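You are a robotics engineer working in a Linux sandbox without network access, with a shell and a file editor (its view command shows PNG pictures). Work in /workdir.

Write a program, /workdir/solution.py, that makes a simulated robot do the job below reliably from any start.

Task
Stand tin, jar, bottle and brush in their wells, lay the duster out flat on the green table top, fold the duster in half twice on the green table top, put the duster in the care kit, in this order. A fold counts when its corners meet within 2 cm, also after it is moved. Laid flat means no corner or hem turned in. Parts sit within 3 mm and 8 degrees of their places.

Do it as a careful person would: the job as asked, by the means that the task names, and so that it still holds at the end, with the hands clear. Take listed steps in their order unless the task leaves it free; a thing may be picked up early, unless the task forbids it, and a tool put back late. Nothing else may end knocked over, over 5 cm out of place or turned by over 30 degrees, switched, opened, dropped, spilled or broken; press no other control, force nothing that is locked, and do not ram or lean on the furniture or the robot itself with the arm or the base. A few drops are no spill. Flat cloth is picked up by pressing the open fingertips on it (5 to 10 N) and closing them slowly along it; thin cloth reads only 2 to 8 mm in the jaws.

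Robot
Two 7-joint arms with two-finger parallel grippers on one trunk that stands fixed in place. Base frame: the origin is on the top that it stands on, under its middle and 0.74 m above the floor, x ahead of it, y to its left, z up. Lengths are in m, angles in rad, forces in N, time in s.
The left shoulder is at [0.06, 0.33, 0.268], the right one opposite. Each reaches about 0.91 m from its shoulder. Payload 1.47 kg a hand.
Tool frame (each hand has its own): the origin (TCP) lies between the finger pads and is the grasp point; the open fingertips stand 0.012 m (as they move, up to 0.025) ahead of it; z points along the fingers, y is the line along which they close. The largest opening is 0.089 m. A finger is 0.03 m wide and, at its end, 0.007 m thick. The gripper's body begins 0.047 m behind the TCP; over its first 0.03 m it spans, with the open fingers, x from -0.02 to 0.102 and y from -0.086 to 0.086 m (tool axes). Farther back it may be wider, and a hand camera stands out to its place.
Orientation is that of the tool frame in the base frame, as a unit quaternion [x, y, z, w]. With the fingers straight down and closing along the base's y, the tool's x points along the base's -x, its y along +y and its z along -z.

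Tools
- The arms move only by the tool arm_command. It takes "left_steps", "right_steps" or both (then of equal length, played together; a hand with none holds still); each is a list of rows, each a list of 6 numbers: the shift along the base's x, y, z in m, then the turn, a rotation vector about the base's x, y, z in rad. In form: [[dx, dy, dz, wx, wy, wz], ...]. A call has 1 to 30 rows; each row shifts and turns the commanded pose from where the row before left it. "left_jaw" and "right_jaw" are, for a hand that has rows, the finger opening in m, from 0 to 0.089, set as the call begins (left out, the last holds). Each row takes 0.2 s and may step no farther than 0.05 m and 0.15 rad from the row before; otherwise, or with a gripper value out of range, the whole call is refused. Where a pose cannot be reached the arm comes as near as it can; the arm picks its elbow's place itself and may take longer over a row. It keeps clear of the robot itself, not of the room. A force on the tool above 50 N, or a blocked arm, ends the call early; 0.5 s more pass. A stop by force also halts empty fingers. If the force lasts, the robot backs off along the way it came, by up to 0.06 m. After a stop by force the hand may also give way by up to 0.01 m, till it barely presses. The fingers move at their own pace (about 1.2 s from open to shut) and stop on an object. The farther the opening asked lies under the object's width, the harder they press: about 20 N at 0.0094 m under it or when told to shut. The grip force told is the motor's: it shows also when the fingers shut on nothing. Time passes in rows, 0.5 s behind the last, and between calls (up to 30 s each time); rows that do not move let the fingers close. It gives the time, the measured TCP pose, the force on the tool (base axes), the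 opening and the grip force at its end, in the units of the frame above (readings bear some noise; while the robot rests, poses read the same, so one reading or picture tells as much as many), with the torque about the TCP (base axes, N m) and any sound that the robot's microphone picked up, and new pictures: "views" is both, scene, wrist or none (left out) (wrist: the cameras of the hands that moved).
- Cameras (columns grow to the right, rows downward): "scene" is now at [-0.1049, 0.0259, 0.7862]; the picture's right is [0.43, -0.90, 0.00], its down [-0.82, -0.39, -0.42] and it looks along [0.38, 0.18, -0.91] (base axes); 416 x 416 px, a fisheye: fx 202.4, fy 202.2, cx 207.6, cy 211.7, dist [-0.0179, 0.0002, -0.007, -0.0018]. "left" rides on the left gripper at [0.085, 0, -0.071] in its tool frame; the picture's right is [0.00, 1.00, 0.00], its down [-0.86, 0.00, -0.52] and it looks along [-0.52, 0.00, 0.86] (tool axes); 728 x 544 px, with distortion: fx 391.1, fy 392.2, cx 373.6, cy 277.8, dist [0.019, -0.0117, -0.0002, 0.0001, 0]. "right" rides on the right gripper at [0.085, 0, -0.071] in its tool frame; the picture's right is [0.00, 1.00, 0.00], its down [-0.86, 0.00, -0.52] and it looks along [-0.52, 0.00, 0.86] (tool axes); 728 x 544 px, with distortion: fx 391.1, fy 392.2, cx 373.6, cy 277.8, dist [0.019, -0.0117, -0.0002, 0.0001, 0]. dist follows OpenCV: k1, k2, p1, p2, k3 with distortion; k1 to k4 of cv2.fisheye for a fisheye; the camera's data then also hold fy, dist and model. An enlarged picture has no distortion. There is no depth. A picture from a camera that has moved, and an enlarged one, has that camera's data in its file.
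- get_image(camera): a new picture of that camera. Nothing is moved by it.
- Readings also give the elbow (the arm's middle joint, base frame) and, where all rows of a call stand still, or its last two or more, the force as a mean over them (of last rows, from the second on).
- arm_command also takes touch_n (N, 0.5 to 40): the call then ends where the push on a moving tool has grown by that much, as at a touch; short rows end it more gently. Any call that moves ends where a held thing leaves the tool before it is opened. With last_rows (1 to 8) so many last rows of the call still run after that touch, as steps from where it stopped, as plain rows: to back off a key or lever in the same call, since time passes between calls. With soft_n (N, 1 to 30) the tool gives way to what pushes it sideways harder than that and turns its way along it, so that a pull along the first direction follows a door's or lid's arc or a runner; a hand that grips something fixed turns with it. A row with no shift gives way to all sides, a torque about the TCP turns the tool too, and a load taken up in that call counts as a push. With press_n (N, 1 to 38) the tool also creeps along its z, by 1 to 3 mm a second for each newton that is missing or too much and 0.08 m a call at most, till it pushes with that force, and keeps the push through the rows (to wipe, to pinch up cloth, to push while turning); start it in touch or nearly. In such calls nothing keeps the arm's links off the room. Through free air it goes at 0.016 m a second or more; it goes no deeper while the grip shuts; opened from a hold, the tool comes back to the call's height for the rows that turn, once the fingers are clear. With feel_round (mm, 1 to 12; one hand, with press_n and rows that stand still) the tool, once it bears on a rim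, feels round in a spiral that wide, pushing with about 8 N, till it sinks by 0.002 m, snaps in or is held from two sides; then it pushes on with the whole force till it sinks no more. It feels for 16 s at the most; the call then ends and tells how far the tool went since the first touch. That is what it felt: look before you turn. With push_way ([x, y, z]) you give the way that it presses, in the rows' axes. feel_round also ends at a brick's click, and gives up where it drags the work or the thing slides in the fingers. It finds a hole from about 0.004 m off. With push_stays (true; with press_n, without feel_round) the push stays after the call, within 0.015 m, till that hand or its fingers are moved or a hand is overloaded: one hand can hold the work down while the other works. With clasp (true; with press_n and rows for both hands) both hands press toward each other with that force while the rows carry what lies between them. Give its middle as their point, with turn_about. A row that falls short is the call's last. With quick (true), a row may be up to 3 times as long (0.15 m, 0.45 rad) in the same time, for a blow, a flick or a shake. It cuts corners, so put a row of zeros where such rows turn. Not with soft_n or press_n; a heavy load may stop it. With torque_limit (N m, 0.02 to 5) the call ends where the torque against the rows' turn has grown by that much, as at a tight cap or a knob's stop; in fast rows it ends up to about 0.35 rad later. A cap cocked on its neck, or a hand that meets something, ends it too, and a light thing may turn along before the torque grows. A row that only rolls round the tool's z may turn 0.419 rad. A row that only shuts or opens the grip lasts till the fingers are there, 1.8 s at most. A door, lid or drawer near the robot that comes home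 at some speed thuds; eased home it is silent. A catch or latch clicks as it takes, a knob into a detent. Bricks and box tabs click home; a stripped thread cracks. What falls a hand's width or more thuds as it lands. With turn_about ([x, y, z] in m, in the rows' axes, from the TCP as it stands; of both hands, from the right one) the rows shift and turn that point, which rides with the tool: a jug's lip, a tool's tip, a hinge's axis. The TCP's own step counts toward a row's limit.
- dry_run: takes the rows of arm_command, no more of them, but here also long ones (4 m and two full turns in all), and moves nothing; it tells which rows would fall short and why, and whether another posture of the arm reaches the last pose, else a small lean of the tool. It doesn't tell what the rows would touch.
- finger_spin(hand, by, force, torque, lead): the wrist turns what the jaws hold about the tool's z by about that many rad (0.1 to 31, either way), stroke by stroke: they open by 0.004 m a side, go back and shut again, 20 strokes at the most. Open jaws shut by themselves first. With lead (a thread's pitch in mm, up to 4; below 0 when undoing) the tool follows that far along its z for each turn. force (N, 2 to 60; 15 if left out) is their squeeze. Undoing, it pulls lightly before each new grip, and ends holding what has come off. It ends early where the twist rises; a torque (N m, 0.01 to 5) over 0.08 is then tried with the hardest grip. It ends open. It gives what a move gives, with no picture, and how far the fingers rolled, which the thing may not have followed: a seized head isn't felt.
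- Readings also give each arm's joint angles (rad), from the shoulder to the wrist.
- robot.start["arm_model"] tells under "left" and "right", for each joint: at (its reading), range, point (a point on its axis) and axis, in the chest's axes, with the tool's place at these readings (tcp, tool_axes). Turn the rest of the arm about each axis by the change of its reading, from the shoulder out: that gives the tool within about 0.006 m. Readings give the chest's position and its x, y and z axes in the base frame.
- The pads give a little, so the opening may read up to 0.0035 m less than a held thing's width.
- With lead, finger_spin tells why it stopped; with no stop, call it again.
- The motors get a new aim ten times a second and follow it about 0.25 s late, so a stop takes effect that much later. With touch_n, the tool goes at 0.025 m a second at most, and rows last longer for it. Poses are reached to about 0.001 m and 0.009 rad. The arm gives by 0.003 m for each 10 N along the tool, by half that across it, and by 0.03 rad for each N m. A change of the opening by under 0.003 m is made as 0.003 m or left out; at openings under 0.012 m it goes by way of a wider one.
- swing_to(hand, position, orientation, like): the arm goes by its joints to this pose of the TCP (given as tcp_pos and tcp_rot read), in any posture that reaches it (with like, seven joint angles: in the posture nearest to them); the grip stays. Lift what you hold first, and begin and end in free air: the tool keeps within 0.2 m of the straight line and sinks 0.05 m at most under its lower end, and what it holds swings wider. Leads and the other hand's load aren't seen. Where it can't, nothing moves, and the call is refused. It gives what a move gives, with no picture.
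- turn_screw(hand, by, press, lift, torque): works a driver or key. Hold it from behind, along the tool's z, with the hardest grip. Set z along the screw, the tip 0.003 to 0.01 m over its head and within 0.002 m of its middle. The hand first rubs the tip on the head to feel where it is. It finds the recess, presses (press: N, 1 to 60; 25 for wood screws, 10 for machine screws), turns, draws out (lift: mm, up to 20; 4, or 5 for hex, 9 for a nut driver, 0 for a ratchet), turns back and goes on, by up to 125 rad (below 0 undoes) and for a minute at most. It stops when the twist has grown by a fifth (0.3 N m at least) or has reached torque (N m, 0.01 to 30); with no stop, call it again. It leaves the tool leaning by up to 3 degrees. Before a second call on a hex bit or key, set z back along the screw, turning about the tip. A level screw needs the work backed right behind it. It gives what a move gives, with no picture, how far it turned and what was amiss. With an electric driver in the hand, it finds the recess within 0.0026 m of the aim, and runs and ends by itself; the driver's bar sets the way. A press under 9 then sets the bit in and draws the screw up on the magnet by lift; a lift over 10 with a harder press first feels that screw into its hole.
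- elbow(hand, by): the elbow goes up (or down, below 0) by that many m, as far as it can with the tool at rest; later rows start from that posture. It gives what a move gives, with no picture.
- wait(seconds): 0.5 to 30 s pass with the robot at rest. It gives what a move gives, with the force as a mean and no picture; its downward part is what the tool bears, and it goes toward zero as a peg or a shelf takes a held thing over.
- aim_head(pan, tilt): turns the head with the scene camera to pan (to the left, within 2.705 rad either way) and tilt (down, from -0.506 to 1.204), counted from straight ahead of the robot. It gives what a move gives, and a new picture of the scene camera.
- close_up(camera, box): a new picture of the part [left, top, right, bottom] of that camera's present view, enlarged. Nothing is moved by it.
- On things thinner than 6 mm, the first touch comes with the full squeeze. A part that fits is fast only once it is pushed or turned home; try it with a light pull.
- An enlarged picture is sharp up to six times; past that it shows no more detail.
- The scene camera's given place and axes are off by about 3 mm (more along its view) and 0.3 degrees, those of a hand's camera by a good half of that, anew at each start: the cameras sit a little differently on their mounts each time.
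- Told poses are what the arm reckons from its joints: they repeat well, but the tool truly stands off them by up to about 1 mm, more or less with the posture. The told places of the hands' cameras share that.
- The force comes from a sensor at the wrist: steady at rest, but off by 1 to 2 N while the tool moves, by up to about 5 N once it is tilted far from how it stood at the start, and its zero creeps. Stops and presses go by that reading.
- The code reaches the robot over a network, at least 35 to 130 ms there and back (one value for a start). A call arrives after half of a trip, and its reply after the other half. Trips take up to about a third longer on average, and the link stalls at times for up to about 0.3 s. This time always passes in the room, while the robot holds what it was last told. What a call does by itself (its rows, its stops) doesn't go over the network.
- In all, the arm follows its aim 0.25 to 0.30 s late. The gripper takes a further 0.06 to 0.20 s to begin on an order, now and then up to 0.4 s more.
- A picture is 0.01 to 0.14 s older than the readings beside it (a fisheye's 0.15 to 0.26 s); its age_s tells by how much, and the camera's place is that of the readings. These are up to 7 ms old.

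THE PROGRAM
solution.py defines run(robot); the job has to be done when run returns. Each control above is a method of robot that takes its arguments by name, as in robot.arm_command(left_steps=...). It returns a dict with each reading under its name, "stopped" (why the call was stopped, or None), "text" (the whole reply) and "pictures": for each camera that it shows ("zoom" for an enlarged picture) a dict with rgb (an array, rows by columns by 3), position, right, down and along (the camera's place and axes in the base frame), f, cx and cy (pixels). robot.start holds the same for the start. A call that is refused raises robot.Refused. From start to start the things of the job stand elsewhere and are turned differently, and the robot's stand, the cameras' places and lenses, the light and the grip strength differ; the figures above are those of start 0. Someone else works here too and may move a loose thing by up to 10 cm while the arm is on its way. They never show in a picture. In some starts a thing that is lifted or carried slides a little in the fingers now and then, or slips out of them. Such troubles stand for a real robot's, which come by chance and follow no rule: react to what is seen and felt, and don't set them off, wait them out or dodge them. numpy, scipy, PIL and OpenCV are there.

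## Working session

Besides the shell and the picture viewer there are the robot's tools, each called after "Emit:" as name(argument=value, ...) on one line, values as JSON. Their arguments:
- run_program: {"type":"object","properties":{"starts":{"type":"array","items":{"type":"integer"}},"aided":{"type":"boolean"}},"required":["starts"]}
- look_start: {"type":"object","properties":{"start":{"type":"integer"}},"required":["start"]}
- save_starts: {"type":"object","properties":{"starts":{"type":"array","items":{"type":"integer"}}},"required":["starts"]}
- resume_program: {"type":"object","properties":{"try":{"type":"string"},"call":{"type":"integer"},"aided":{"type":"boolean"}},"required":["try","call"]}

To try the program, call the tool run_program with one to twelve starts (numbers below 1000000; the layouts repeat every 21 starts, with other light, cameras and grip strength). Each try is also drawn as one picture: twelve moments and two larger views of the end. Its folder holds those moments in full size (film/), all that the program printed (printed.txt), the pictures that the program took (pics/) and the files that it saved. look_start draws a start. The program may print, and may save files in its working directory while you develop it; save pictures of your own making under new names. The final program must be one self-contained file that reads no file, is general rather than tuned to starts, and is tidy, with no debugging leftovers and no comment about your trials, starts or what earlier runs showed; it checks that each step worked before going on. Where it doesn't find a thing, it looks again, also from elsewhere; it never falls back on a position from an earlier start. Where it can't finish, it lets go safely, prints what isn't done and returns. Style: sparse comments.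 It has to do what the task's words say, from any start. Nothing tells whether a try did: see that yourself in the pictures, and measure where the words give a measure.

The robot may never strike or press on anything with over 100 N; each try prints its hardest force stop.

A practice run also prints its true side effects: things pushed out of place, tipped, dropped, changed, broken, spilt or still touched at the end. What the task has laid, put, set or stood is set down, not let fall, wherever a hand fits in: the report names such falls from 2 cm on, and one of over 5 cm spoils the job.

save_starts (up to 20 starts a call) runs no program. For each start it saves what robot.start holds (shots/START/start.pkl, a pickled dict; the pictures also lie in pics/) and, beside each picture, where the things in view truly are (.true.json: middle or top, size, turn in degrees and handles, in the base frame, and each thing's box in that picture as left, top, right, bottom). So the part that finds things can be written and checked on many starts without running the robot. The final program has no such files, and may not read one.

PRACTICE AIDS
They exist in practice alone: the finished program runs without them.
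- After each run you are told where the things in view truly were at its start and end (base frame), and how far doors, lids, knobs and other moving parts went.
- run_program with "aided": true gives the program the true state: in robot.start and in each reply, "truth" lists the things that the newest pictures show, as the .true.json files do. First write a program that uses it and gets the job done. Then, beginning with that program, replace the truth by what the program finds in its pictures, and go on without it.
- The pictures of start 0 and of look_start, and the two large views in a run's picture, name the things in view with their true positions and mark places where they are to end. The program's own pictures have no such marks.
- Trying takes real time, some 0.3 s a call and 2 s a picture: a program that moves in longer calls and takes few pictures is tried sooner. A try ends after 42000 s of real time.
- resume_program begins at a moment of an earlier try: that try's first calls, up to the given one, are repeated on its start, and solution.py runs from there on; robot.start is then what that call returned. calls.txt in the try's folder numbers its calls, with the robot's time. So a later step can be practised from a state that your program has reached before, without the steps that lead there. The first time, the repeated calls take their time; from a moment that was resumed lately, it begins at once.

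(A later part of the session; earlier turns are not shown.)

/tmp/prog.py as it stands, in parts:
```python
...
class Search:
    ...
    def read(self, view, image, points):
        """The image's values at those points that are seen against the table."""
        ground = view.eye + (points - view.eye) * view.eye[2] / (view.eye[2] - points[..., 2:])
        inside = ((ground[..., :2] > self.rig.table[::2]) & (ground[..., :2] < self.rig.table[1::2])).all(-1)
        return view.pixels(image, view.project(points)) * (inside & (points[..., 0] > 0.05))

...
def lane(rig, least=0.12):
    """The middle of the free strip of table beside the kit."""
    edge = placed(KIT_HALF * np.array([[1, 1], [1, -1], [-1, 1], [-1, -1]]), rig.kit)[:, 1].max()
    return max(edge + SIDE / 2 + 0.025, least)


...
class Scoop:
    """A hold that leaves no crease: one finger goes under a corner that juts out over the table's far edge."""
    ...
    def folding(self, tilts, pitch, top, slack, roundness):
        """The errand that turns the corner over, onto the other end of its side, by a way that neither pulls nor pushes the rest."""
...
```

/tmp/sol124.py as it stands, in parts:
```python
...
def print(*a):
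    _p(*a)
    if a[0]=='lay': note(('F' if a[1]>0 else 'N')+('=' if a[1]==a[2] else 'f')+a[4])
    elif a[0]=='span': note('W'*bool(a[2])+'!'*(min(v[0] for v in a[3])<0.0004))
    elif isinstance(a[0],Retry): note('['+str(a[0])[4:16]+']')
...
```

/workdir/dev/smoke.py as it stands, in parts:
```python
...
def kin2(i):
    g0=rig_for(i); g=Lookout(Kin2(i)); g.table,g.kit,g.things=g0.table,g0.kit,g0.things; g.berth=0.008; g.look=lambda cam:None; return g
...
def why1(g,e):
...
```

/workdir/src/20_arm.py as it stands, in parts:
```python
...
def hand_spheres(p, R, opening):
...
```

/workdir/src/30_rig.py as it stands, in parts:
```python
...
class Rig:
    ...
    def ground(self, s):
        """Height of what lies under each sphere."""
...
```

```bash
cd /workdir && cat > /tmp/t.py <<'EOF'
exec(open('/workdir/dev/smoke.py').read().split("if __name__")[0])
side=0.289
for i in (20,7,3):
    g=kin2(i); g.edges=[0.5985]
    for h in HANDS:
        m=np.array([g.edge+OVERHANG-side/2,lane(g,0.09)+SIGN[h]*side/2]); w=np.array([1.,0])
        for tl in LEANS[h]:
            sc=Scoop(g,h,m,w,tl[0]); print(i,h,tl,why1(g,sc.folding(tl,0.35,0.013,0.012,1.3)))
        for o in (0.088,0.01):
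            t=hand_spheres(*Scoop(g,h,m,w,0.8).poses[1],o); v=t[:,2]-0.9*t[:,3]-g.ground(t)+0.002; print(v.argmin(),v.min(),t[v.argmin()])
EOF
python /tmp/t.py
```

```text
20 left (0.8, 1.1, 0.8) 0.8:ground@3 1.0:ground@3 0.5:ground@3
20 left (0.8, 0.95, 0.7) 0.8:ground@3 1.0:ground@3 0.5:ground@3
20 left (0.8, 0.8, 0.6) 0.8:ground@3 1.0:ground@3 0.5:ground@3
20 left (0.7, 0.75, 0.55) 0.8:ground@3 1.0:ground@3 0.5:ground@3
20 left (0.62, 0.65, 0.48) 0.8:ground@3 1.0:ground@3 0.5:ground@3
20 left (0.55, 0.55, 0.4) 0.8:ground@3 1.0:ground@3 0.5:ground@3
5 0.025028311703278683 [0.6273 0.3194 0.059  0.04  ]
12 -0.01016928961380042 [ 0.6021  0.212  -0.0086  0.004 ]
20 right (0.8, 1.1, 0.8) -0.0:ground@3 -0.3:ground@3 0.3:ground@3
20 right (0.8, 1.1, 0.6) -0.0:ground@3 -0.3:ground@3 0.3:ground@3
20 right (0.8, 1.0, 0.42) -0.0:ground@3 -0.3:ground@3 0.3:ground@3
20 right (0.7, 0.9, 0.7) -0.0:ground@3 -0.3:ground@3 0.3:ground@3
20 right (0.7, 0.9, 0.42) -0.0:ground@3 -0.3:ground@3 0.3:ground@3
20 right (0.56, 0.7, 0.4) -0.0:ground@3 -0.3:ground@3 0.3:ground@3
5 0.019028311703278684 [ 0.6273 -0.1394  0.053   0.04  ]
9 -0.016169289613800417 [ 0.6021 -0.032  -0.0146  0.004 ]
7 left (0.8, 1.1, 0.8) 0.8:ground@3 1.0:ground@3 0.5:ground@3
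7 left (0.8, 0.95, 0.7) 0.8:ground@3 1.0:ground@3 0.5:ground@3
7 left (0.8, 0.8, 0.6) 0.8:ground@3 1.0:ground@3 0.5:ground@3
7 left (0.7, 0.75, 0.55) 0.8:ground@3 1.0:ground@3 0.5:ground@3
7 left (0.62, 0.65, 0.48) 0.8:ground@3 1.0:ground@3 0.5:ground@3
7 left (0.55, 0.55, 0.4) 0.8:ground@3 1.0:ground@3 0.5:ground@3
5 0.025028311703278683 [0.6273 0.3505 0.059  0.04  ]
12 -0.01016928961380042 [ 0.6021  0.2431 -0.0086  0.004 ]
7 right (0.8, 1.1, 0.8) -0.0:ground@3 -0.3:ground@3 0.3:ground@3
7 right (0.8, 1.1, 0.6) -0.0:ground@3 -0.3:ground@3 0.3:ground@3
7 right (0.8, 1.0, 0.42) -0.0:ground@3 -0.3:ground@3 0.3:ground@3
7 right (0.7, 0.9, 0.7) -0.0:ground@3 -0.3:ground@3 0.3:ground@3
7 right (0.7, 0.9, 0.42) -0.0:ground@3 -0.3:ground@3 0.3:ground@3
7 right (0.56, 0.7, 0.4) -0.0:ground@3 -0.3:ground@3 0.3:ground@3
6 0.011621539590408824 [ 0.5795 -0.0904  0.0576  0.02  ]
9 -0.016169289613800417 [ 0.6021 -0.0009 -0.0146  0.004 ]
3 left (0.8, 1.1, 0.8) 0.8:ground@3 1.0:ground@3 0.5:ground@3
3 left (0.8, 0.95, 0.7) 0.8:ground@3 1.0:ground@3 0.5:ground@3
3 left (0.8, 0.8, 0.6) 0.8:ground@3 1.0:ground@3 0.5:ground@3
3 left (0.7, 0.75, 0.55) 0.8:ground@3 1.0:ground@3 0.5:ground@3
3 left (0.62, 0.65, 0.48) 0.8:ground@3 1.0:ground@3 0.5:ground@3
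3 left (0.55, 0.55, 0.4) 0.8:ground@3 1.0:ground@3 0.5:ground@3
5 0.025028311703278683 [0.6273 0.3194 0.059  0.04  ]
12 -0.01016928961380042 [ 0.6021  0.212  -0.0086  0.004 ]
3 right (0.8, 1.1, 0.8) -0.0:ground@2 -0.3:ground@2 0.3:ground@2
3 right (0.8, 1.1, 0.6) -0.0:ground@2 -0.3:ground@2 0.3:ground@2
3 right (0.8, 1.0, 0.42) -0.0:ground@2 -0.3:ground@2 0.3:ground@2
3 right (0.7, 0.9, 0.7) -0.0:ground@2 -0.3:ground@2 0.3:ground@2
3 right (0.7, 0.9, 0.42) -0.0:ground@2 -0.3:ground@2 0.3:ground@2
3 right (0.56, 0.7, 0.4) -0.0:ground@3 -0.3:ground@3 0.3:ground@3
5 -0.010971688296721316 [ 0.6273 -0.1394  0.053   0.04  ]
9 -0.016169289613800417 [ 0.6021 -0.032  -0.0146  0.004 ]
```

```bash
cd /workdir && wc -l src/*.py && cat src/10_head.py src/20_arm.py src/30_rig.py
```

```text
   113 src/10_head.py
   143 src/20_arm.py
   284 src/30_rig.py
   175 src/40_view.py
   156 src/45_models.py
   156 src/50_lookout.py
    86 src/55_toppled.py
   366 src/60_items.py
   166 src/65_outline.py
   260 src/70_hands.py
   271 src/80_flatten.py
   239 src/85_fold.py
    27 src/90_run.py
  2442 total
"""Pack a leather care kit: four things into their wells, then the duster laid flat, folded twice and put in."""
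import contextlib
import copy
import functools
import itertools

import cv2
import numpy as np
from scipy import ndimage
from scipy.optimize import least_squares
from scipy.spatial.distance import cdist
from scipy.spatial.transform import Rotation

HANDS = ("left", "right")
UP = np.array([0.0, 0.0, 1.0])
STILL = [0.0] * 6


class Retry(Exception):
    """A step went wrong in a way that a new look may mend."""


class Refusal(Retry):
    """The robot refused a call, and nothing moved."""


class GiveUp(Exception):
    """The job cannot be finished."""


def other(hand):
    return "right" if hand == "left" else "left"


def wrap(angle):
    return (angle + np.pi) % (2 * np.pi) - np.pi


def norm(v):
    return float(np.linalg.norm(v))


def unit(v):
    return np.asarray(v, float) / (np.linalg.norm(v, axis=-1, keepdims=True) + 1e-12)


def heading(angle):
    return np.array([np.cos(angle), np.sin(angle)])


def angle_of(v):
    return float(np.arctan2(v[1], v[0]))


def perp(v):
    v = np.asarray(v)
    return np.stack([-v[..., 1], v[..., 0]], -1)


def cross2(a, b):
    return a[..., 0] * b[..., 1] - a[..., 1] * b[..., 0]


def at(xy, z):
    xy = np.asarray(xy, float)[..., :2]
    return np.concatenate([xy, np.broadcast_to(z, xy.shape[:-1])[..., None]], -1)


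def turned(rotvec):
    return cv2.Rodrigues(np.asarray(rotvec, float))[0]


def rotvec_of(R):
    return Rotation.from_matrix(R).as_rotvec()


def placed(points, pose):
    """Points of a thing's own frame, for the thing at pose (x, y, yaw)."""
    points = np.array(points, float)
    points[..., :2] = points[..., :1] * heading(pose[2]) + points[..., 1:2] * perp(heading(pose[2])) + pose[:2]
    return points


def local(points, pose):
    d = np.asarray(points, float)[..., :2] - pose[:2]
    return np.stack([d @ heading(pose[2]), d @ perp(heading(pose[2]))], -1)


def down(yaw, pitch=0.0):
    """Fingers down, the camera's side toward yaw; pitch tips the fingers toward that side."""
    return turned(yaw * UP) @ turned([0, -pitch, 0]) @ np.diag([1.0, -1.0, -1.0])


def upright(xy, yaw=0.0, z=0.0):
    return at(xy, z), turned(yaw * UP)


def lean(R):
    return float(np.arccos(np.clip(abs(R[2, 2]), 0, 1)))


def compose(a, b):
    return a[0] + a[1] @ b[0], a[1] @ b[1]


def inverse(a):
    return -a[1].T @ a[0], a[1].T


def tip_length(opening):
    return np.sqrt(0.055 ** 2 - (opening / 2 - 0.009) ** 2) - 0.03


# ---------------------------------------------------------------- arms and clearance

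def beads(*bars):
    """Spheres (x, y, z, radius) along bars given as (start, end, radius, count)."""
    return np.vstack([np.c_[np.linspace(a, b, n), np.full(n, r)] for a, b, r, n in bars])


def hand_spheres(p, R, opening):
    w, tip = opening / 2, tip_length(opening)
    bars = [((0.05, 0, -0.12), (0.075, 0, -0.1), 0.012, 2), ((0.086, 0, -0.066), (0.097, 0, -0.087), 0.021, 2),
            ((0, -0.02, -0.105), (0, 0.02, -0.105), 0.04, 2), ((-0.045, 0, -0.091), (-0.045, 0, -0.115), 0.02, 2),
            ((0, 0.046, -0.18), (0, 0.046, -0.18), 0.015, 1)]
    for s in (-1, 1):
        bars += [((-0.011, s * (w + 0.003), tip - 0.004), (0.011, s * (w + 0.003), tip - 0.004), 0.004, 4),
                 ((-0.008, s * (w + 0.006), tip - 0.02), (0.008, s * (w + 0.006), tip - 0.02), 0.008, 2),
                 ((0, s * (w + 0.012), tip - 0.04), (0, s * (w + 0.024), tip - 0.064), 0.015, 3),
                 ((0, s * (w / 2 + 0.044), -0.068), (0, s * 0.045, -0.09), 0.018, 2)]
    s = beads(*bars)
    s[:, :3] = s[:, :3] @ R.T + p
    return s


TRUNK = beads(((0, 0, 0.03), (0, 0, 0.09), 0.05, 3), ((0.04, 0, 0.12), (0.04, 0, 0.12), 0.035, 1),
              ((-0.005, 0, 0.13), (-0.11, 0, 0.76), 0.028, 18))
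NOBODY, ARM_BEADS = np.zeros((0, 4)), 30
LENS = np.array([0.085, 0.0, -0.071])


def gap(a, b):
    return float((cdist(a[:, :3], b[:, :3]) - a[:, 3:] - b[:, 3]).min()) if len(a) and len(b) else 1.0


class Arm:
    def __init__(self, model, chest):
        self.q0, self.limits = np.array(model["at"]), np.array(model["range"])
        self.points, self.axes = np.array(model["point"]) + chest, unit(model["axis"])
        self.tcp = np.array(model["tcp"]) + chest
        self.tool = Rotation.from_matrix(np.array(model["tool_axes"]).T).as_matrix()
        self.shoulder = self.points[1]
        self.side = np.sign(self.shoulder[1])

    def fk(self, q):
        R, t, P, A = np.eye(3), np.zeros(3), np.empty((7, 3)), np.empty((7, 3))
        for i in range(7):
            P[i], A[i] = R @ self.points[i] + t, R @ self.axes[i]
            R = R @ turned(self.axes[i] * (q[i] - self.q0[i]))
            t = P[i] - R @ self.points[i]
        return R @ self.tcp + t, R @ self.tool, P, A

    def bearing(self, p):
        return angle_of(np.asarray(p)[:2] - self.shoulder[:2])

    def reach(self, p):
        return norm(np.asarray(p)[:2] - self.shoulder[:2])

    def converge(self, q, p, R, swivel=None, rounds=6):
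        """Least joint motion from q to the pose; with swivel, the elbow leans that far toward the trunk."""
        for _ in range(rounds):
            p0, R0, P, A = self.fk(q)
            J = np.vstack([np.cross(A, p0 - P).T, 0.3 * A.T])
            e = np.r_[p - p0, 0.3 * cv2.Rodrigues(R @ R0.T)[0].ravel()]
            if swivel is not None:
                ahead = unit(P[5] - P[1])
                normal = turned(self.side * swivel * ahead) @ unit(np.cross(UP, ahead))
                J = np.vstack([J, 0.3 * (np.cross(A, P[3] - P) @ normal) * (np.arange(7) < 3)])
                e = np.r_[e, -0.2 * normal @ (P[3] - P[1])]
            if norm(e) < 3e-4:
                return q
            dq = J.T @ np.linalg.solve(J @ J.T + 1e-5 * np.eye(len(e)), e)
            q = q + dq * min(1.0, 0.4 / np.abs(dq).max())
        return None

    def posture(self, p, R, swivel):
        """Elbow-up joint angles for a pose, or None."""
        wrist = p - 0.247 * R[:, 2]
        far = np.clip(self.reach(wrist) / 0.65, 0, 1)
        q = np.array([-self.side * self.bearing(wrist), 1.6 * far ** 2 - 0.7, 0.0, 2.9 - 1.7 * far, 0.0, 1.0, 0.0])
        q[6] = rotvec_of(self.fk(q)[1].T @ R)[2] * np.sign(self.axes[6] @ self.tool[:, 2])
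        q = self.converge(q, p, R, swivel, 30)
        if q is None:
            return None
        q = np.r_[wrap(q[:3]), q[3], wrap(q[4]), q[5], wrap(q[6])]
        flipped = np.r_[wrap(q[0] + np.pi), -q[1], wrap(q[2] + np.pi), q[3:]]
        return min((q, flipped), key=lambda v: abs(v[0]) + abs(v[2]))

    def swivel(self, q):
        P = self.fk(q)[2]
        ahead = unit(P[5] - P[1])
        aside = unit(np.cross(UP, ahead))
        return self.side * np.arctan2((P[1] - P[3]) @ aside, (P[3] - P[1]) @ np.cross(ahead, aside))

    def tucked(self, q):
        """The left elbow can swing out to the wall or in to the trunk: a posture nearer the middle, or None."""
        swivel = self.swivel(q) if self.side > 0 else 0.0
        if abs(q[1]) < 0.4 and swivel > (0.15 if q[3] < 2.85 else 0.35):
            return self.converge(q, *self.fk(q)[:2], swivel + 0.2 + 0.7 * (0.4 - abs(q[1])), 20)
        if swivel > 0.7 and gap(self.spheres(q, 0.0)[0][5:], TRUNK) < 0.052:
            return self.converge(q, *self.fk(q)[:2], swivel - 0.18, 20)

    def advance(self, q, p, R):
        tucked = self.tucked(q)
        return self.converge(q if tucked is None else tucked, p, R)

    def slack(self, q):
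        return float(min((q - self.limits[:, 0]).min(), (self.limits[:, 1] - q).min(), q[3] - 0.5, 3.13 - q[3]))

    def spheres(self, q, opening):
        """Spheres of the upper arm, of the forearm and of the hand."""
        p, R, P, A = self.fk(q)
        S, E, W = P[1], P[3], P[5]
        up, fore = unit(P[2] - S), A[4] * np.sign(A[4] @ (W - E))
        s, e, w, bend = -0.095 * self.side * A[1], 0.095 * self.side * A[3], 0.046 * self.side * A[5], W - 0.26 * fore
        upper = beads((at(S, 0.04), S, 0.048, 6), (S + s, S + s + 0.11 * up, 0.046, 3),
                      (S + 0.13 * up, E, 0.048, 4), (E + e / 2, E + e, 0.046, 2))
        lower = beads((bend + e, bend, 0.045, 3), (W - 0.2 * fore, W, 0.044, 5), (W - 0.08 * fore + 0.6 * w, W + w, 0.04, 2),
                      (W - w / 2, W - w / 2, 0.04, 1), (P[6] - 0.09 * R[:, 2], P[6] + 0.02 * R[:, 2], 0.041, 4))
        return upper, lower, hand_spheres(p, R, opening)


def line(start, *stops, step=0.04, turn=0.13, long_way=False, least=1):
    """Poses along straight legs, without the start; long_way turns the other way about the vertical."""
    poses, (p0, R0) = [], start
    for p, R in stops:
        yaw = wrap(angle_of(R[:, 1]) - angle_of(R0[:, 1]))
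        if long_way and abs(yaw) > 0.5:
            yaw -= 2 * np.pi * np.sign(yaw)
        rest = rotvec_of(turned(-yaw * UP) @ R @ R0.T)
        n = int(max(least, np.ceil(norm(p - p0) / step), np.ceil((np.hypot(yaw, norm(rest)) + abs(rest[2])) / turn)))
        poses += [(p0 + (p - p0) * t, turned(yaw * t * UP) @ turned(rest * t) @ R0) for t in np.arange(1, n + 1) / n]
        p0, R0 = p, R
    return poses


def together(start, *stops, **pace):
    """Paths of equal length for the hands of these {hand: pose} stops."""
    paths = {hand: [] for hand in start}
    for a, b in zip((start,) + stops, stops):
        count = max(len(line(a[hand], b[hand], **pace)) for hand in start)
        for hand in start:
            paths[hand] += line(a[hand], b[hand], least=count, **pace)
    return paths


KIT_HALF, KIT_TOP = np.array([0.1525, 0.102]), 0.03
TRAY, TRAY_HALF, TRAY_FLOOR = np.array([0.0505, 0.0]), np.array([0.095, 0.095]), 0.005
INSERT, INSERT_HALF, INSERT_TOP = np.array([-0.0985, 0.0]), np.array([0.047, 0.095]), 0.024
WELL_FLOOR, WELL_PLAY = 0.012, 0.00075
ELBOW_ROOM = {"left": 0.262, "right": 0.21}


class Rig:
    """The robot, with what is known of the room and moves that keep clear of it."""

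    def __init__(self, robot):
        self.robot, self.state = robot, dict(robot.start)
        chest = np.array(self.state["chest position"])
        self.arms = {h: Arm(self.state["arm_model"][h], chest) for h in HANDS}
        self.aims = {hand: self.pose(hand) for hand in HANDS}
        self.table, self.edges = None, []
        self.kit, self.berth, self.leeway = None, 0.0, 0.0
        self.things = {}

    def call(self, name, **arguments):
        try:
            reply = getattr(self.robot, name)(**arguments)
        except self.robot.Refused as refusal:
            raise Refusal(refusal) from refusal
        self.state.update(reply)
        if "clock" in reply:
            for hand in HANDS:
                self.follow(hand, reply.get("stopped") or "press_n" in arguments)
        if "passed its limit" in reply["text"]:
            hand = "left" if "(left hand)" in reply["text"] else "right"
            self.things[f"bump {len(self.things)}"] = hand_spheres(*self.pose(hand), self.opening(hand))
            raise Retry(f"the {hand} hand met something")
        if "was blocked" in reply["text"] or "leant on" in reply["text"] and "press_n" in arguments:
            raise Retry("an arm was blocked")
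        return reply

    def follow(self, hand, lost):
        """Rows add to the commanded pose, and the readings scatter round it: keep a mean."""
        (p, R), (now, S) = self.aims[hand], self.pose(hand)
        turn = rotvec_of(S @ R.T)
        share = 1.0 if lost or norm(now - p) > 0.0025 or norm(turn) > 0.02 else 0.25
        self.aims[hand] = p + share * (now - p), turned(share * turn) @ R

    def pose(self, hand):
        return np.array(self.state[hand + "_tcp_pos"]), Rotation.from_quat(self.state[hand + "_tcp_rot"]).as_matrix()

    def joints(self, hand):
        return np.array(self.state[hand + "_joint angles"])

    def opening(self, hand):
        return self.state[hand + "_opening"]

    def force(self, hand):
        return np.array(self.state[hand + "_contact_force"])

    @property
    def edge(self):
        """Where the table top ends, ahead."""
        return np.median(self.edges[-3:]) if self.edges else self.table[1] + 0.004

    def ground(self, s):
        """Height of what lies under each sphere."""
        if self.kit is None:
            return np.zeros(len(s))
        where, r = local(s, self.kit), s[:, 3:]
        height = np.where((np.abs(where) < KIT_HALF + r + self.berth).all(1), KIT_TOP, 0.0)
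        height[(np.abs(where - TRAY) < TRAY_HALF - r).all(1)] = TRAY_FLOOR
        height[(np.abs(where - INSERT) < INSERT_HALF - r).all(1)] = INSERT_TOP
        return np.where(s[:, 0] - s[:, 3] > self.edge, -0.1, height)

    def room(self, hand, q, opening, partner=None, ignore=None):
        """Spare clearance of a posture, below zero where it is too near to anything."""
        arm = self.arms[hand]
        upper, lower, tool = arm.spheres(q, opening)
        if partner is None:
            partner = self.body(other(hand))
        moving = np.vstack([upper[5:], lower, tool])
        things = np.vstack([NOBODY] + [s for name, s in self.things.items() if name != ignore])
        wide = min(self.table[3] - 0.005 - (moving[:, 1] + moving[:, 3]).max(),
                   gap(moving, TRUNK) - 0.015, gap(upper[5:], TRUNK) - 0.032, gap(moving, partner) - 0.01,
                   gap(lower, partner[:ARM_BEADS]) - 0.018, gap(upper[11:], partner) - 0.044, gap(moving, partner[11:15]) - 0.044,
                   gap(tool, partner[:ARM_BEADS]) - 0.03, gap(moving[:-len(tool)], partner[ARM_BEADS:]) - 0.03,
                   gap(np.vstack([lower[3:], tool]), upper[:9]) - 0.01)
        return min(wide + self.leeway, (arm.slack(q) - 0.04) / 10, (moving[:, 0] - moving[:, 3]).min() + ELBOW_ROOM[hand],
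                   (tool[:, :2] - tool[:, 3:] - [-0.06, min(self.table[2], -0.4) - 0.11]).min(),
                   self.table[1] + 0.19 - (tool[:, 0] + tool[:, 3]).max(), gap(tool, things) - 0.004, gap(lower, things) - 0.02,
                   (tool[:, 2] - tool[:, 3] * 0.9 - self.ground(tool)).min() + 0.002,
                   (lower[:, 2] - lower[:, 3] - self.ground(lower)).min() - 0.006)

    def body(self, hand, q=None, opening=None):
        return np.vstack(self.arms[hand].spheres(self.joints(hand) if q is None else q,
                                                 self.opening(hand) if opening is None else opening))

    def trace(self, hand, q, poses, opening, partner=None, ignore=None):
        """The postures along a path, or None if one is out of reach or too near to something."""
        partner = self.body(other(hand)) if partner is None else partner
        floor, postures = min(0.0, self.room(hand, q, opening, partner, ignore) - 0.001), []
        for p, R in poses:
            q = self.arms[hand].advance(q, p, R)
            if q is None or self.room(hand, q, opening, partner, ignore) < floor:
                return None
            postures.append(q)
        return postures

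    def trace_both(self, paths, start=None, opening=None, strict=False, give=0.0):
        """The postures at the end of paths played together, or None."""
        def room():
            return min(self.room(hand, q[hand], opening or self.opening(hand), self.body(other(hand), q[other(hand)], opening))
                       for hand in paths)

        q = {hand: self.joints(hand) for hand in HANDS} | (start or {})
        floor = 0.0 if strict else min(-give, room() - 0.001)
        for poses in zip(*paths.values()):
            for hand, pose in zip(paths, poses):
                q[hand] = self.arms[hand].advance(q[hand], *pose)
                if q[hand] is None:
                    return None
            if room() < floor:
                return None
        return q

    def postures(self, hand, p, R, opening, partner=None, ignore=None):
        for swivel in (0.8, 1.0, 0.55, 0.3, 0.0, -0.3) if hand == "left" else (0.0, -0.35, 0.35, -0.7, 0.7):
            q = self.arms[hand].posture(p, R, swivel)
            if q is None:
                return
            if self.room(hand, q, opening, partner, ignore) >= 0:
                yield q

    def set_elbow(self, hand, q):
        now, wanted = (self.arms[hand].fk(v)[2][3, 2] for v in (self.joints(hand), q))
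        self.call("elbow", hand=hand, by=float(wanted - now))

    def rows_ahead(self, path):
        """Tuck the left elbow in if need be; gives how many poses of its path it can follow before it needs that again."""
        arm, q = self.arms["left"], self.joints("left")
        tucked = arm.tucked(q)
        if tucked is not None and self.room("left", tucked, self.opening("left")) > -0.01:
            self.set_elbow("left", tucked)
            q = self.joints("left")
        limit, slack = max(self.table[3], self.leftmost(q) + 0.002), min(-0.01, arm.slack(q) - 0.02)
        for count, pose in enumerate(path, 1):
            q = arm.converge(q, *pose)
            if q is None or self.leftmost(q) > limit or arm.slack(q) < slack:
                if count == 1:
                    raise Retry("the left arm could meet the wall")
                return count - 1
            if arm.tucked(q) is not None:
                return count
        return len(path)

    def leftmost(self, q):
        spheres = self.body("left", q)[5:ARM_BEADS]
        return (spheres[:, 1] + spheres[:, 3]).max()

    def glide(self, paths, jaws=None, **options):
        """Follow poses with one hand or both; the paths are of equal length."""
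        stops = [dict(zip(paths, poses)) for poses in zip(*paths.values())]
        paths = together({hand: self.aims[hand] for hand in paths}, *stops, step=0.049, turn=0.148)
        while True:
            count = self.rows_ahead(paths["left"][:30]) if "left" in paths else 30
            arguments = {hand + "_jaw": float(w) for hand, w in (jaws or {}).items()}
            for hand, path in paths.items():
                chain = [self.aims[hand]] + path[:count]
                rows = np.array([np.r_[b[0] - a[0], rotvec_of(b[1] @ a[1].T)] for a, b in zip(chain, chain[1:])])
                rows[0] /= max(1.0, norm(rows[0, :3]) / 0.0495, norm(rows[0, 3:]) / 0.149)
                arguments[hand + "_steps"], self.aims[hand] = rows.tolist(), chain[-1]
            reply = self.call("arm_command", **arguments, **options)
            paths, jaws = {hand: path[count:] for hand, path in paths.items()}, None
            if reply["stopped"] or not all(paths.values()):
                return reply

    def move(self, hand, p, R=None, step=0.04, jaw=None, **options):
        start = self.aims[hand]
        path = line(start, (np.asarray(p, float), start[1] if R is None else R), step=step)
        return self.glide({hand: path}, None if jaw is None else {hand: jaw}, **options)

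    def shift(self, hand, by, **options):
        return self.move(hand, self.aims[hand][0] + by, **options)

    def set_jaws(self, jaws, rows=1, **options):
        arguments = {hand + "_steps": [STILL] * rows for hand in jaws}
        return self.call("arm_command", **arguments, **{hand + "_jaw": float(w) for hand, w in jaws.items()}, **options)

    def arrived(self, hand, p, R, within=0.006):
        now = self.pose(hand)
        return norm(now[0] - p) < within and norm(rotvec_of(now[1] @ R.T)) < 0.06

    def eased(self, leeway, function, *arguments):
        """Call a function with this much less clearance asked for."""
        self.leeway += leeway
        try:
            return function(*arguments)
        finally:
            self.leeway -= leeway

    def travel(self, hand, p, R, jaw=None, suits=lambda q: True):
        """Take an empty hand to a pose, in a posture that suits what is to follow. False if there is no way."""
        def go(*goal):
            return self.go_straight(hand, *goal) or self.go_by_joints(hand, *goal)

        def squeeze(*goal):
            return self.eased(0.01, go, *goal)

        arm, goal = self.arms[hand], (np.asarray(p, float), R, jaw, suits)
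        if go(*goal):
            return True
        if not any(suits(q) for q in self.postures(hand, *goal[:2], jaw or self.opening(hand))):
            return False
        hubs = [(at(arm.shoulder[:2] + 0.36 * heading(way), 0.25), down(way)) for way in (arm.bearing(p), -0.2 * arm.side)]
        return (self.get_clear(hand) and go(*goal) or any(go(*hub) and go(*goal) for hub in hubs)
                or squeeze(*goal) or any(squeeze(*hub) and squeeze(*goal) for hub in hubs))

    def get_clear(self, hand):
        """Ease a cramped arm away from what it is near, by small moves. False if none was needed or found."""
        def room(q):
            return -1.0 if q is None else self.room(hand, q, self.opening(hand)) + 0.002 * min(arm.slack(q), 0.4)

        arm, moved = self.arms[hand], False
        for _ in range(6):
            (p, R), q = self.aims[hand], self.joints(hand)
            steps = [(p + 0.02 * unit(way), R) for way in itertools.product((-1, 0, 1), (-1, 0, 1), (0, 1)) if any(way)]
            step = max(steps + [(p, turned(yaw * UP) @ R) for yaw in (-0.25, 0.25)],
                       key=lambda pose: room(arm.converge(q, *pose)) + 0.05 * pose[0][2])
            raised = arm.converge(q, p, R, arm.swivel(q) - np.clip(arm.swivel(q), -0.2, 0.2), 20) if abs(arm.swivel(q)) > 0.35 else q
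            gains = [room(v) - room(q) for v in (arm.converge(q, *step), raised)]
            if room(q) > 0.02 or max(gains) < 0.001:
                break
            moved = True
            if gains[0] > gains[1]:
                self.move(hand, *step)
            else:
                self.set_elbow(hand, raised)
        return moved

    def go_straight(self, hand, p, R, jaw=None, suits=lambda q: True):
        start, opening = self.pose(hand), max(self.opening(hand), jaw or 0.0)
        near = norm(start[0][:2] - p[:2]) < 0.03 and norm(rotvec_of(R @ start[1].T)) < 0.4
        for level, long_way in itertools.product((0.0,) * near + (0.14, 0.22), (False, True)):
            top = max(level, min(start[0][2], p[2]))
            stops = [(at(start[0], top), start[1])] * bool(start[0][2] < top - 0.005)
            stops += [(at(p, top), R)] * bool(p[2] < top - 0.005)
            path = line(start, *stops, (p, R), long_way=long_way)
            postures = self.trace(hand, self.joints(hand), path, opening)
            if postures and self.room(hand, postures[-1], jaw or opening) >= 0 and suits(postures[-1]):
                self.glide({hand: path}, None if jaw is None else {hand: jaw})
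                return self.arrived(hand, p, R) and self.eased(0.004, suits, self.joints(hand))
        return False

    def go_by_joints(self, hand, p, R, jaw=None, suits=lambda q: True):
        opening = jaw or self.opening(hand)
        for level in (0.17, 0.24, 0.32):
            top = (at(p, max(p[2], level)), R)
            descent = line(top, (p, R))
            for q in self.postures(hand, *top, opening):
                postures = self.trace(hand, q, descent, opening)
                if postures and suits(postures[-1]) and self.swing(hand, q, *top, level):
                    if self.trace(hand, self.joints(hand), descent, opening):
                        self.move(hand, p, R, jaw=jaw)
                        return self.arrived(hand, p, R) and self.eased(0.004, suits, self.joints(hand))
        return False

    def swing(self, hand, goal, p, R, level):
        start, opening, partner = self.pose(hand), self.opening(hand), self.body(other(hand))
        rise = line(start, (at(start[0], max(start[0][2], level)), start[1]))
        postures = self.trace(hand, self.joints(hand), rise, opening)
        if not postures:
            return False
        q, arm = postures[-1], self.arms[hand]
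        floor = min(0.0, self.room(hand, q, opening) - 0.002)
        for t in np.linspace(0, 1, 14):
            between = q + t * (goal - q)
            if self.room(hand, between, opening, partner) < floor or arm.fk(between)[0][2] < 0.13:
                return False
        if start[0][2] < level - 0.005:
            self.glide({hand: rise})
        try:
            self.call("swing_to", hand=hand, position=p.tolist(), like=goal.tolist(),
                      orientation=Rotation.from_matrix(R).as_quat().tolist())
        except Refusal:
            return False
        return self.arrived(hand, p, R)
```

```bash
cd /workdir && cat src/70_hands.py
```

```text
# ---------------------------------------------------------------- handling cloth

def tip_pose(point, R, opening=0.0):
    """The tool pose with the fingertips over a point and their lowest corner at its height."""
    return point + 0.015 * abs(R[2, 0]) * UP - tip_length(opening) * R[:, 2], R


def follows(rig, hand, q, poses, jaw):
    """Whether one arm can go down with open fingers to the third of these poses, and on with shut ones."""
    postures = rig.trace(hand, q, line(*poses[:3]), jaw, NOBODY) and rig.trace(hand, q, line(*poses), 0.01, NOBODY)
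    if not postures or hand == "right":
        return bool(postures)
    # Near the upright, or with the forearm folded onto the shoulder, the left arm swings its elbow out to the wall.
    _, shoulder, twist, elbow = np.array(postures).T[:4]
    shoulder = np.abs(shoulder) + 5 * rig.leeway
    bend = np.minimum(2.84 + 0.4 * np.clip(shoulder - 0.3, 0, 0.3) + 5 * rig.leeway, 2.755 + 0.7 * np.maximum(1.45 - twist, 0))
    return bool((shoulder > 0.25).all() and (elbow < bend).all())


class Errand:
    """One hand's poses for a move on the cloth: over it, just above it, and on with shut fingers."""

    def __init__(self, rig, hand, poses, jaw, paired=False):
        aside = [0, -0.12 * (paired and hand == "right"), 0]
        self.rig, self.hand, self.jaw = rig, hand, jaw
        self.poses = [(at(poses[0][0] + aside, 0.17), poses[0][1])] + poses

    def suits(self, q):
        return follows(self.rig, self.hand, q, self.poses, self.jaw)

    def postures(self):
        found = self.rig.postures(self.hand, *self.poses[0], self.jaw, NOBODY)
        return list(itertools.islice(filter(self.suits, found), 3))


def stops_of(errands):
    return [dict(zip((errand.hand for errand in errands), poses)) for poses in zip(*(errand.poses for errand in errands))]


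def agree(rig, errands, postures):
    stops, jaw = stops_of(errands), max(errand.jaw for errand in errands)
    return all(rig.trace_both(together(*part), postures, opening, strict=True)
               for part, opening in ((stops[:3], jaw), (stops, 0.01)))


def rehearse(rig, errands):
    """Postures from which the hands can play their errands together, or None."""
    if not all(errand.postures for errand in errands):
        return None
    if len(errands) == 1:
        rig.park(other(errands[0].hand))
    choices = itertools.product(*([(errand.hand, q) for q in errand.postures] for errand in errands))
    return next((choice for choice in map(dict, choices) if agree(rig, errands, choice)), None)


def get_ready(rig, errands):
    """Bring the empty hands over the cloth, in postures that suit their errands."""
    postures = rehearse(rig, errands)
    if postures is None:
        return False
    if len(errands) == 2:
        rig.park("right")
    for errand, leeway in zip(errands, (0.0, 0.004)):
        def suits(q):
            return errand.suits(q) and rig.eased(leeway, agree, rig, errands, postures | {errand.hand: q})

        if not rig.travel(errand.hand, *errand.poses[0], errand.jaw, suits):
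            return False
        postures[errand.hand] = rig.joints(errand.hand)
    play(rig, stops_of(errands)[1], jaws={errand.hand: errand.jaw for errand in errands})
    return True


def can_play(rig, *stops):
    return rig.trace_both(together({hand: rig.aims[hand] for hand in stops[0]}, *stops), give=0.01) is not None


def play(rig, *stops, step=0.04, jaws=None, **options):
    if not can_play(rig, *stops):
        raise Retry("the arms cannot make that move")
    paths = together({hand: rig.aims[hand] for hand in stops[0]}, *stops, step=step)
    reply = rig.glide(paths, jaws, **options)
    if not reply["stopped"] and any(norm(rig.pose(hand)[0] - path[-1][0]) > 0.02 for hand, path in paths.items()):
        raise Retry("an arm fell short")
    return reply


def convey(rig, *stops, step=0.03):
    """Play these stops; where one hand loses the cloth, the other takes it on."""
    for _ in range(3):
        if not play(rig, *stops, step=step)["stopped"]:
            return
        if not any(holding(rig, hand) for hand in stops[0]):
            break
        nearest = np.argmin([sum(norm(p - rig.aims[hand][0]) for hand, (p, _) in stop.items()) for stop in stops])
        stops = stops[min(nearest + 1, len(stops) - 1):]
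    raise Retry("the duster slipped from the fingers")


def press(rig, hands, force, **options):
    """Lower the fingers from just above the cloth till they press on it."""
    for _ in range(8):
        before = [rig.pose(hand)[0][2] for hand in hands]
        rig.call("arm_command", **{hand + "_steps": [STILL] * 5 for hand in hands}, press_n=force, push_way=[0, 0, -1], **options)
        if all(z - rig.pose(hand)[0][2] < 0.001 for hand, z in zip(hands, before)):
            return


def descend(rig, stop):
    paths = together({hand: rig.aims[hand] for hand in stop}, stop, step=0.01)
    rig.glide(paths, touch_n=6)
    if max(tips(rig, hand)[2] for hand in stop) > 0.024:
        raise Retry("the fingers do not get down to the duster")


def pinch(rig, hands, force):
    """Gather cloth between the pressing fingers. Only a last close from a narrow gap brings the full squeeze."""
    press(rig, hands, force)
    gaps = {hand: 0.005 for hand in hands}
    for _ in range(3):
        rig.set_jaws(gaps, 5, press_n=force, push_way=[0, 0, -1])
        rig.set_jaws({hand: 0.0 for hand in gaps}, 4, press_n=force, push_way=[0, 0, -1])
        gaps = {hand: max(0.005, rig.opening(hand) + 0.0035) for hand in gaps if rig.state[hand + "_finger_force"] < 12}
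        if not gaps:
            return


def take_up(rig, errands, force, tries=3):
    """Go down and pinch; fingers that come up empty try again from a wider gap."""
    for attempt in range(tries):
        stop, jaws = stops_of(errands)[2], {errand.hand: min(errand.jaw + 0.012 * attempt, 0.089) for errand in errands}
        if attempt:
            rig.glide({hand: [(p + 0.008 * UP, R)] for hand, (p, R) in stop.items()})
            rig.set_jaws(jaws)
        descend(rig, stop)
        pinch(rig, list(stop), force + 1.5 * attempt)
        jammed = [hand for hand in stop if rig.opening(hand) > 0.006]
        if jammed:
            rig.glide({hand: [(rig.aims[hand][0] + z * UP, rig.aims[hand][1]) for z in (0.006, 0.012, 0.012, 0.004)] for hand in jammed})
            weak = [hand for hand in jammed if holding(rig, hand) and rig.state[hand + "_finger_force"] < 12]
            if weak:
                pinch(rig, weak, 3)
        errands = [errand for errand in errands if not holding(rig, errand.hand)]
        if not errands:
            return
    raise Retry("the duster is not between the fingers")


def unpinch(rig, ways, width, force, pull=None):
    """Undo a pinch: press, and part the fingers while each hand follows its way by half of that. A pull takes up slack."""
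    press(rig, list(ways), force)
    for jaw in np.linspace(0, width, 1 + round(width / 0.012))[1:]:
        rows = {hand + "_steps": [STILL, [*(jaw - rig.opening(hand)) / 2 * way, 0, 0, 0, 0], STILL] for hand, way in ways.items()}
        rig.call("arm_command", **rows, **{hand + "_jaw": float(jaw) for hand in ways}, press_n=force, push_way=[0, 0, -1])
    if pull is not None:
        rows = {hand + "_steps": [[*(pull + 0.008 * way) / 5, 0, 0, 0, 0]] * 5 for hand, way in ways.items()}
        rig.call("arm_command", **rows, press_n=4, push_way=[0, 0, -1])
    rig.glide({hand: line(rig.aims[hand], (rig.aims[hand][0] + 0.085 * UP, rig.aims[hand][1]), least=6) for hand in ways})


def slide(rig, *stops, force=5):
    """Press open fingers on the cloth and push it over the table by way of these (x, y, yaw). False if no hand can."""
    for hand, quarter in itertools.product(HANDS, (0, 2, 1, 3)):
        places = np.array(stops) + [0, 0, quarter * np.pi / 2]
        pitch = np.mean([pitch_for(rig, hand, at(place, 0.0), place[2]) for place in places])
        heights = [(places[0], 0.06)] + [(place, 0.016) for place in places] + [(places[-1], 0.07)]
        poses = [tip_pose(at(place, z), down(place[2], pitch), 0.08) for place, z in heights]
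        if get_ready(rig, [Errand(rig, hand, poses, 0.08)]):
            descend(rig, {hand: poses[1]})
            press(rig, [hand], force)
            for p, R in poses[2:-1]:
                path = line(rig.aims[hand], (at(p, rig.aims[hand][0][2]), R), step=0.012, turn=0.07, least=3)
                rig.glide({hand: path}, press_n=force, push_way=[0, 0, -1])
            rig.shift(hand, 0.06 * UP, step=0.015)
            return True
    return False


def tilt_for(rig, hand, point):
    """How far the fingers should lean away from the shoulder, for the arm to reach this point and leave the other room."""
    tilt = np.interp(rig.arms[hand].reach(point) + 0.3 * max(point[2] - 0.12, 0), [0.17, 0.36, 0.58, 0.85], [-0.65, 0, 0, 0.6])
    return max(tilt, np.interp(point[1] - point[0], [-0.26, -0.19], [0, 0.24])) if hand == "right" and point[1] > 0 else tilt


def pitch_for(rig, hand, point, yaw):
    """As much of that lean as keeps both fingertips at one height."""
    along = np.cos(yaw - rig.arms[hand].bearing(point))
    return np.clip(tilt_for(rig, hand, point) * along / (0.85 * along ** 2 + 0.15), -0.55, 0.55)


def level(rig, hand, point, yaw, opening=0.0):
    return tip_pose(point, down(yaw, pitch_for(rig, hand, point, yaw)), opening)


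def leaning(rig, hand, point, yaw):
    axis = -perp(heading(rig.arms[hand].bearing(point)))
    return tip_pose(point, turned(at(tilt_for(rig, hand, point) * axis, 0.0)) @ down(yaw))


def tips(rig, hand):
    p, R = rig.aims[hand]
    return p + tip_length(0.0) * R[:, 2]


def tighten(rig, safe, most):
    """Draw the hands apart to a span that the cloth surely has, then on till it pulls; gives the span."""
    way = unit(at(tips(rig, "left") - tips(rig, "right"), 0.0))

    def span():
        return norm(tips(rig, "left") - tips(rig, "right"))

    def pull_at(goal):
        stop = {hand: (rig.aims[hand][0] + sign * (goal - span()) / 2 * way, rig.aims[hand][1]) for hand, sign in zip(HANDS, (1, -1))}
        play(rig, stop)
        return (rig.force("right") - rig.force("left")) @ way / 2

    if safe < most - 0.01:
        slack = pull_at(safe - 0.01)
        for goal in np.arange(safe, most, 0.007):
            if pull_at(goal) > slack + 0.9:
                return goal - 0.008
    return most


def holding(rig, hand):
    return 0.0004 < rig.opening(hand) < 0.02


def firm(rig, hand):
    """Whether the fingers squeeze a whole ridge."""
    return 0.0012 < rig.opening(hand) < 0.006 and rig.state[hand + "_finger_force"] > 12


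def release(rig):
    """Lower what the fingers may hold, open them and lift them clear."""
    def go(hand, by):
        path = line(rig.aims[hand], (rig.aims[hand][0] + by, rig.aims[hand][1]), step=0.02)
        while path and not rig.trace(hand, rig.joints(hand), path, 0.01):
            path.pop()
        with contextlib.suppress(Retry):
            if path:
                rig.glide({hand: path})

    shut = [hand for hand in HANDS if rig.opening(hand) < 0.025]
    for hand in (hand for hand in shut if holding(rig, hand)):
        go(hand, np.minimum([rig.table[1] - 0.1, 1, 1] - tips(rig, hand), 0) * (tips(rig, hand)[2] > 0.06))
    for hand in shut:
        height, slant = tips(rig, hand)[2], abs(rig.aims[hand][1][2, 1])
        if height > 0.06 and holding(rig, hand) or slant > 0.1 and height < 0.03:
            go(hand, (0.04 - height) * UP)
    if shut:
        rig.set_jaws({hand: 0.04 for hand in shut})
    for hand in HANDS:
        if tips(rig, hand)[2] < 0.09:
            go(hand, (0.1 - tips(rig, hand)[2]) * UP)
        with contextlib.suppress(Retry):
            rig.get_clear(hand)
```

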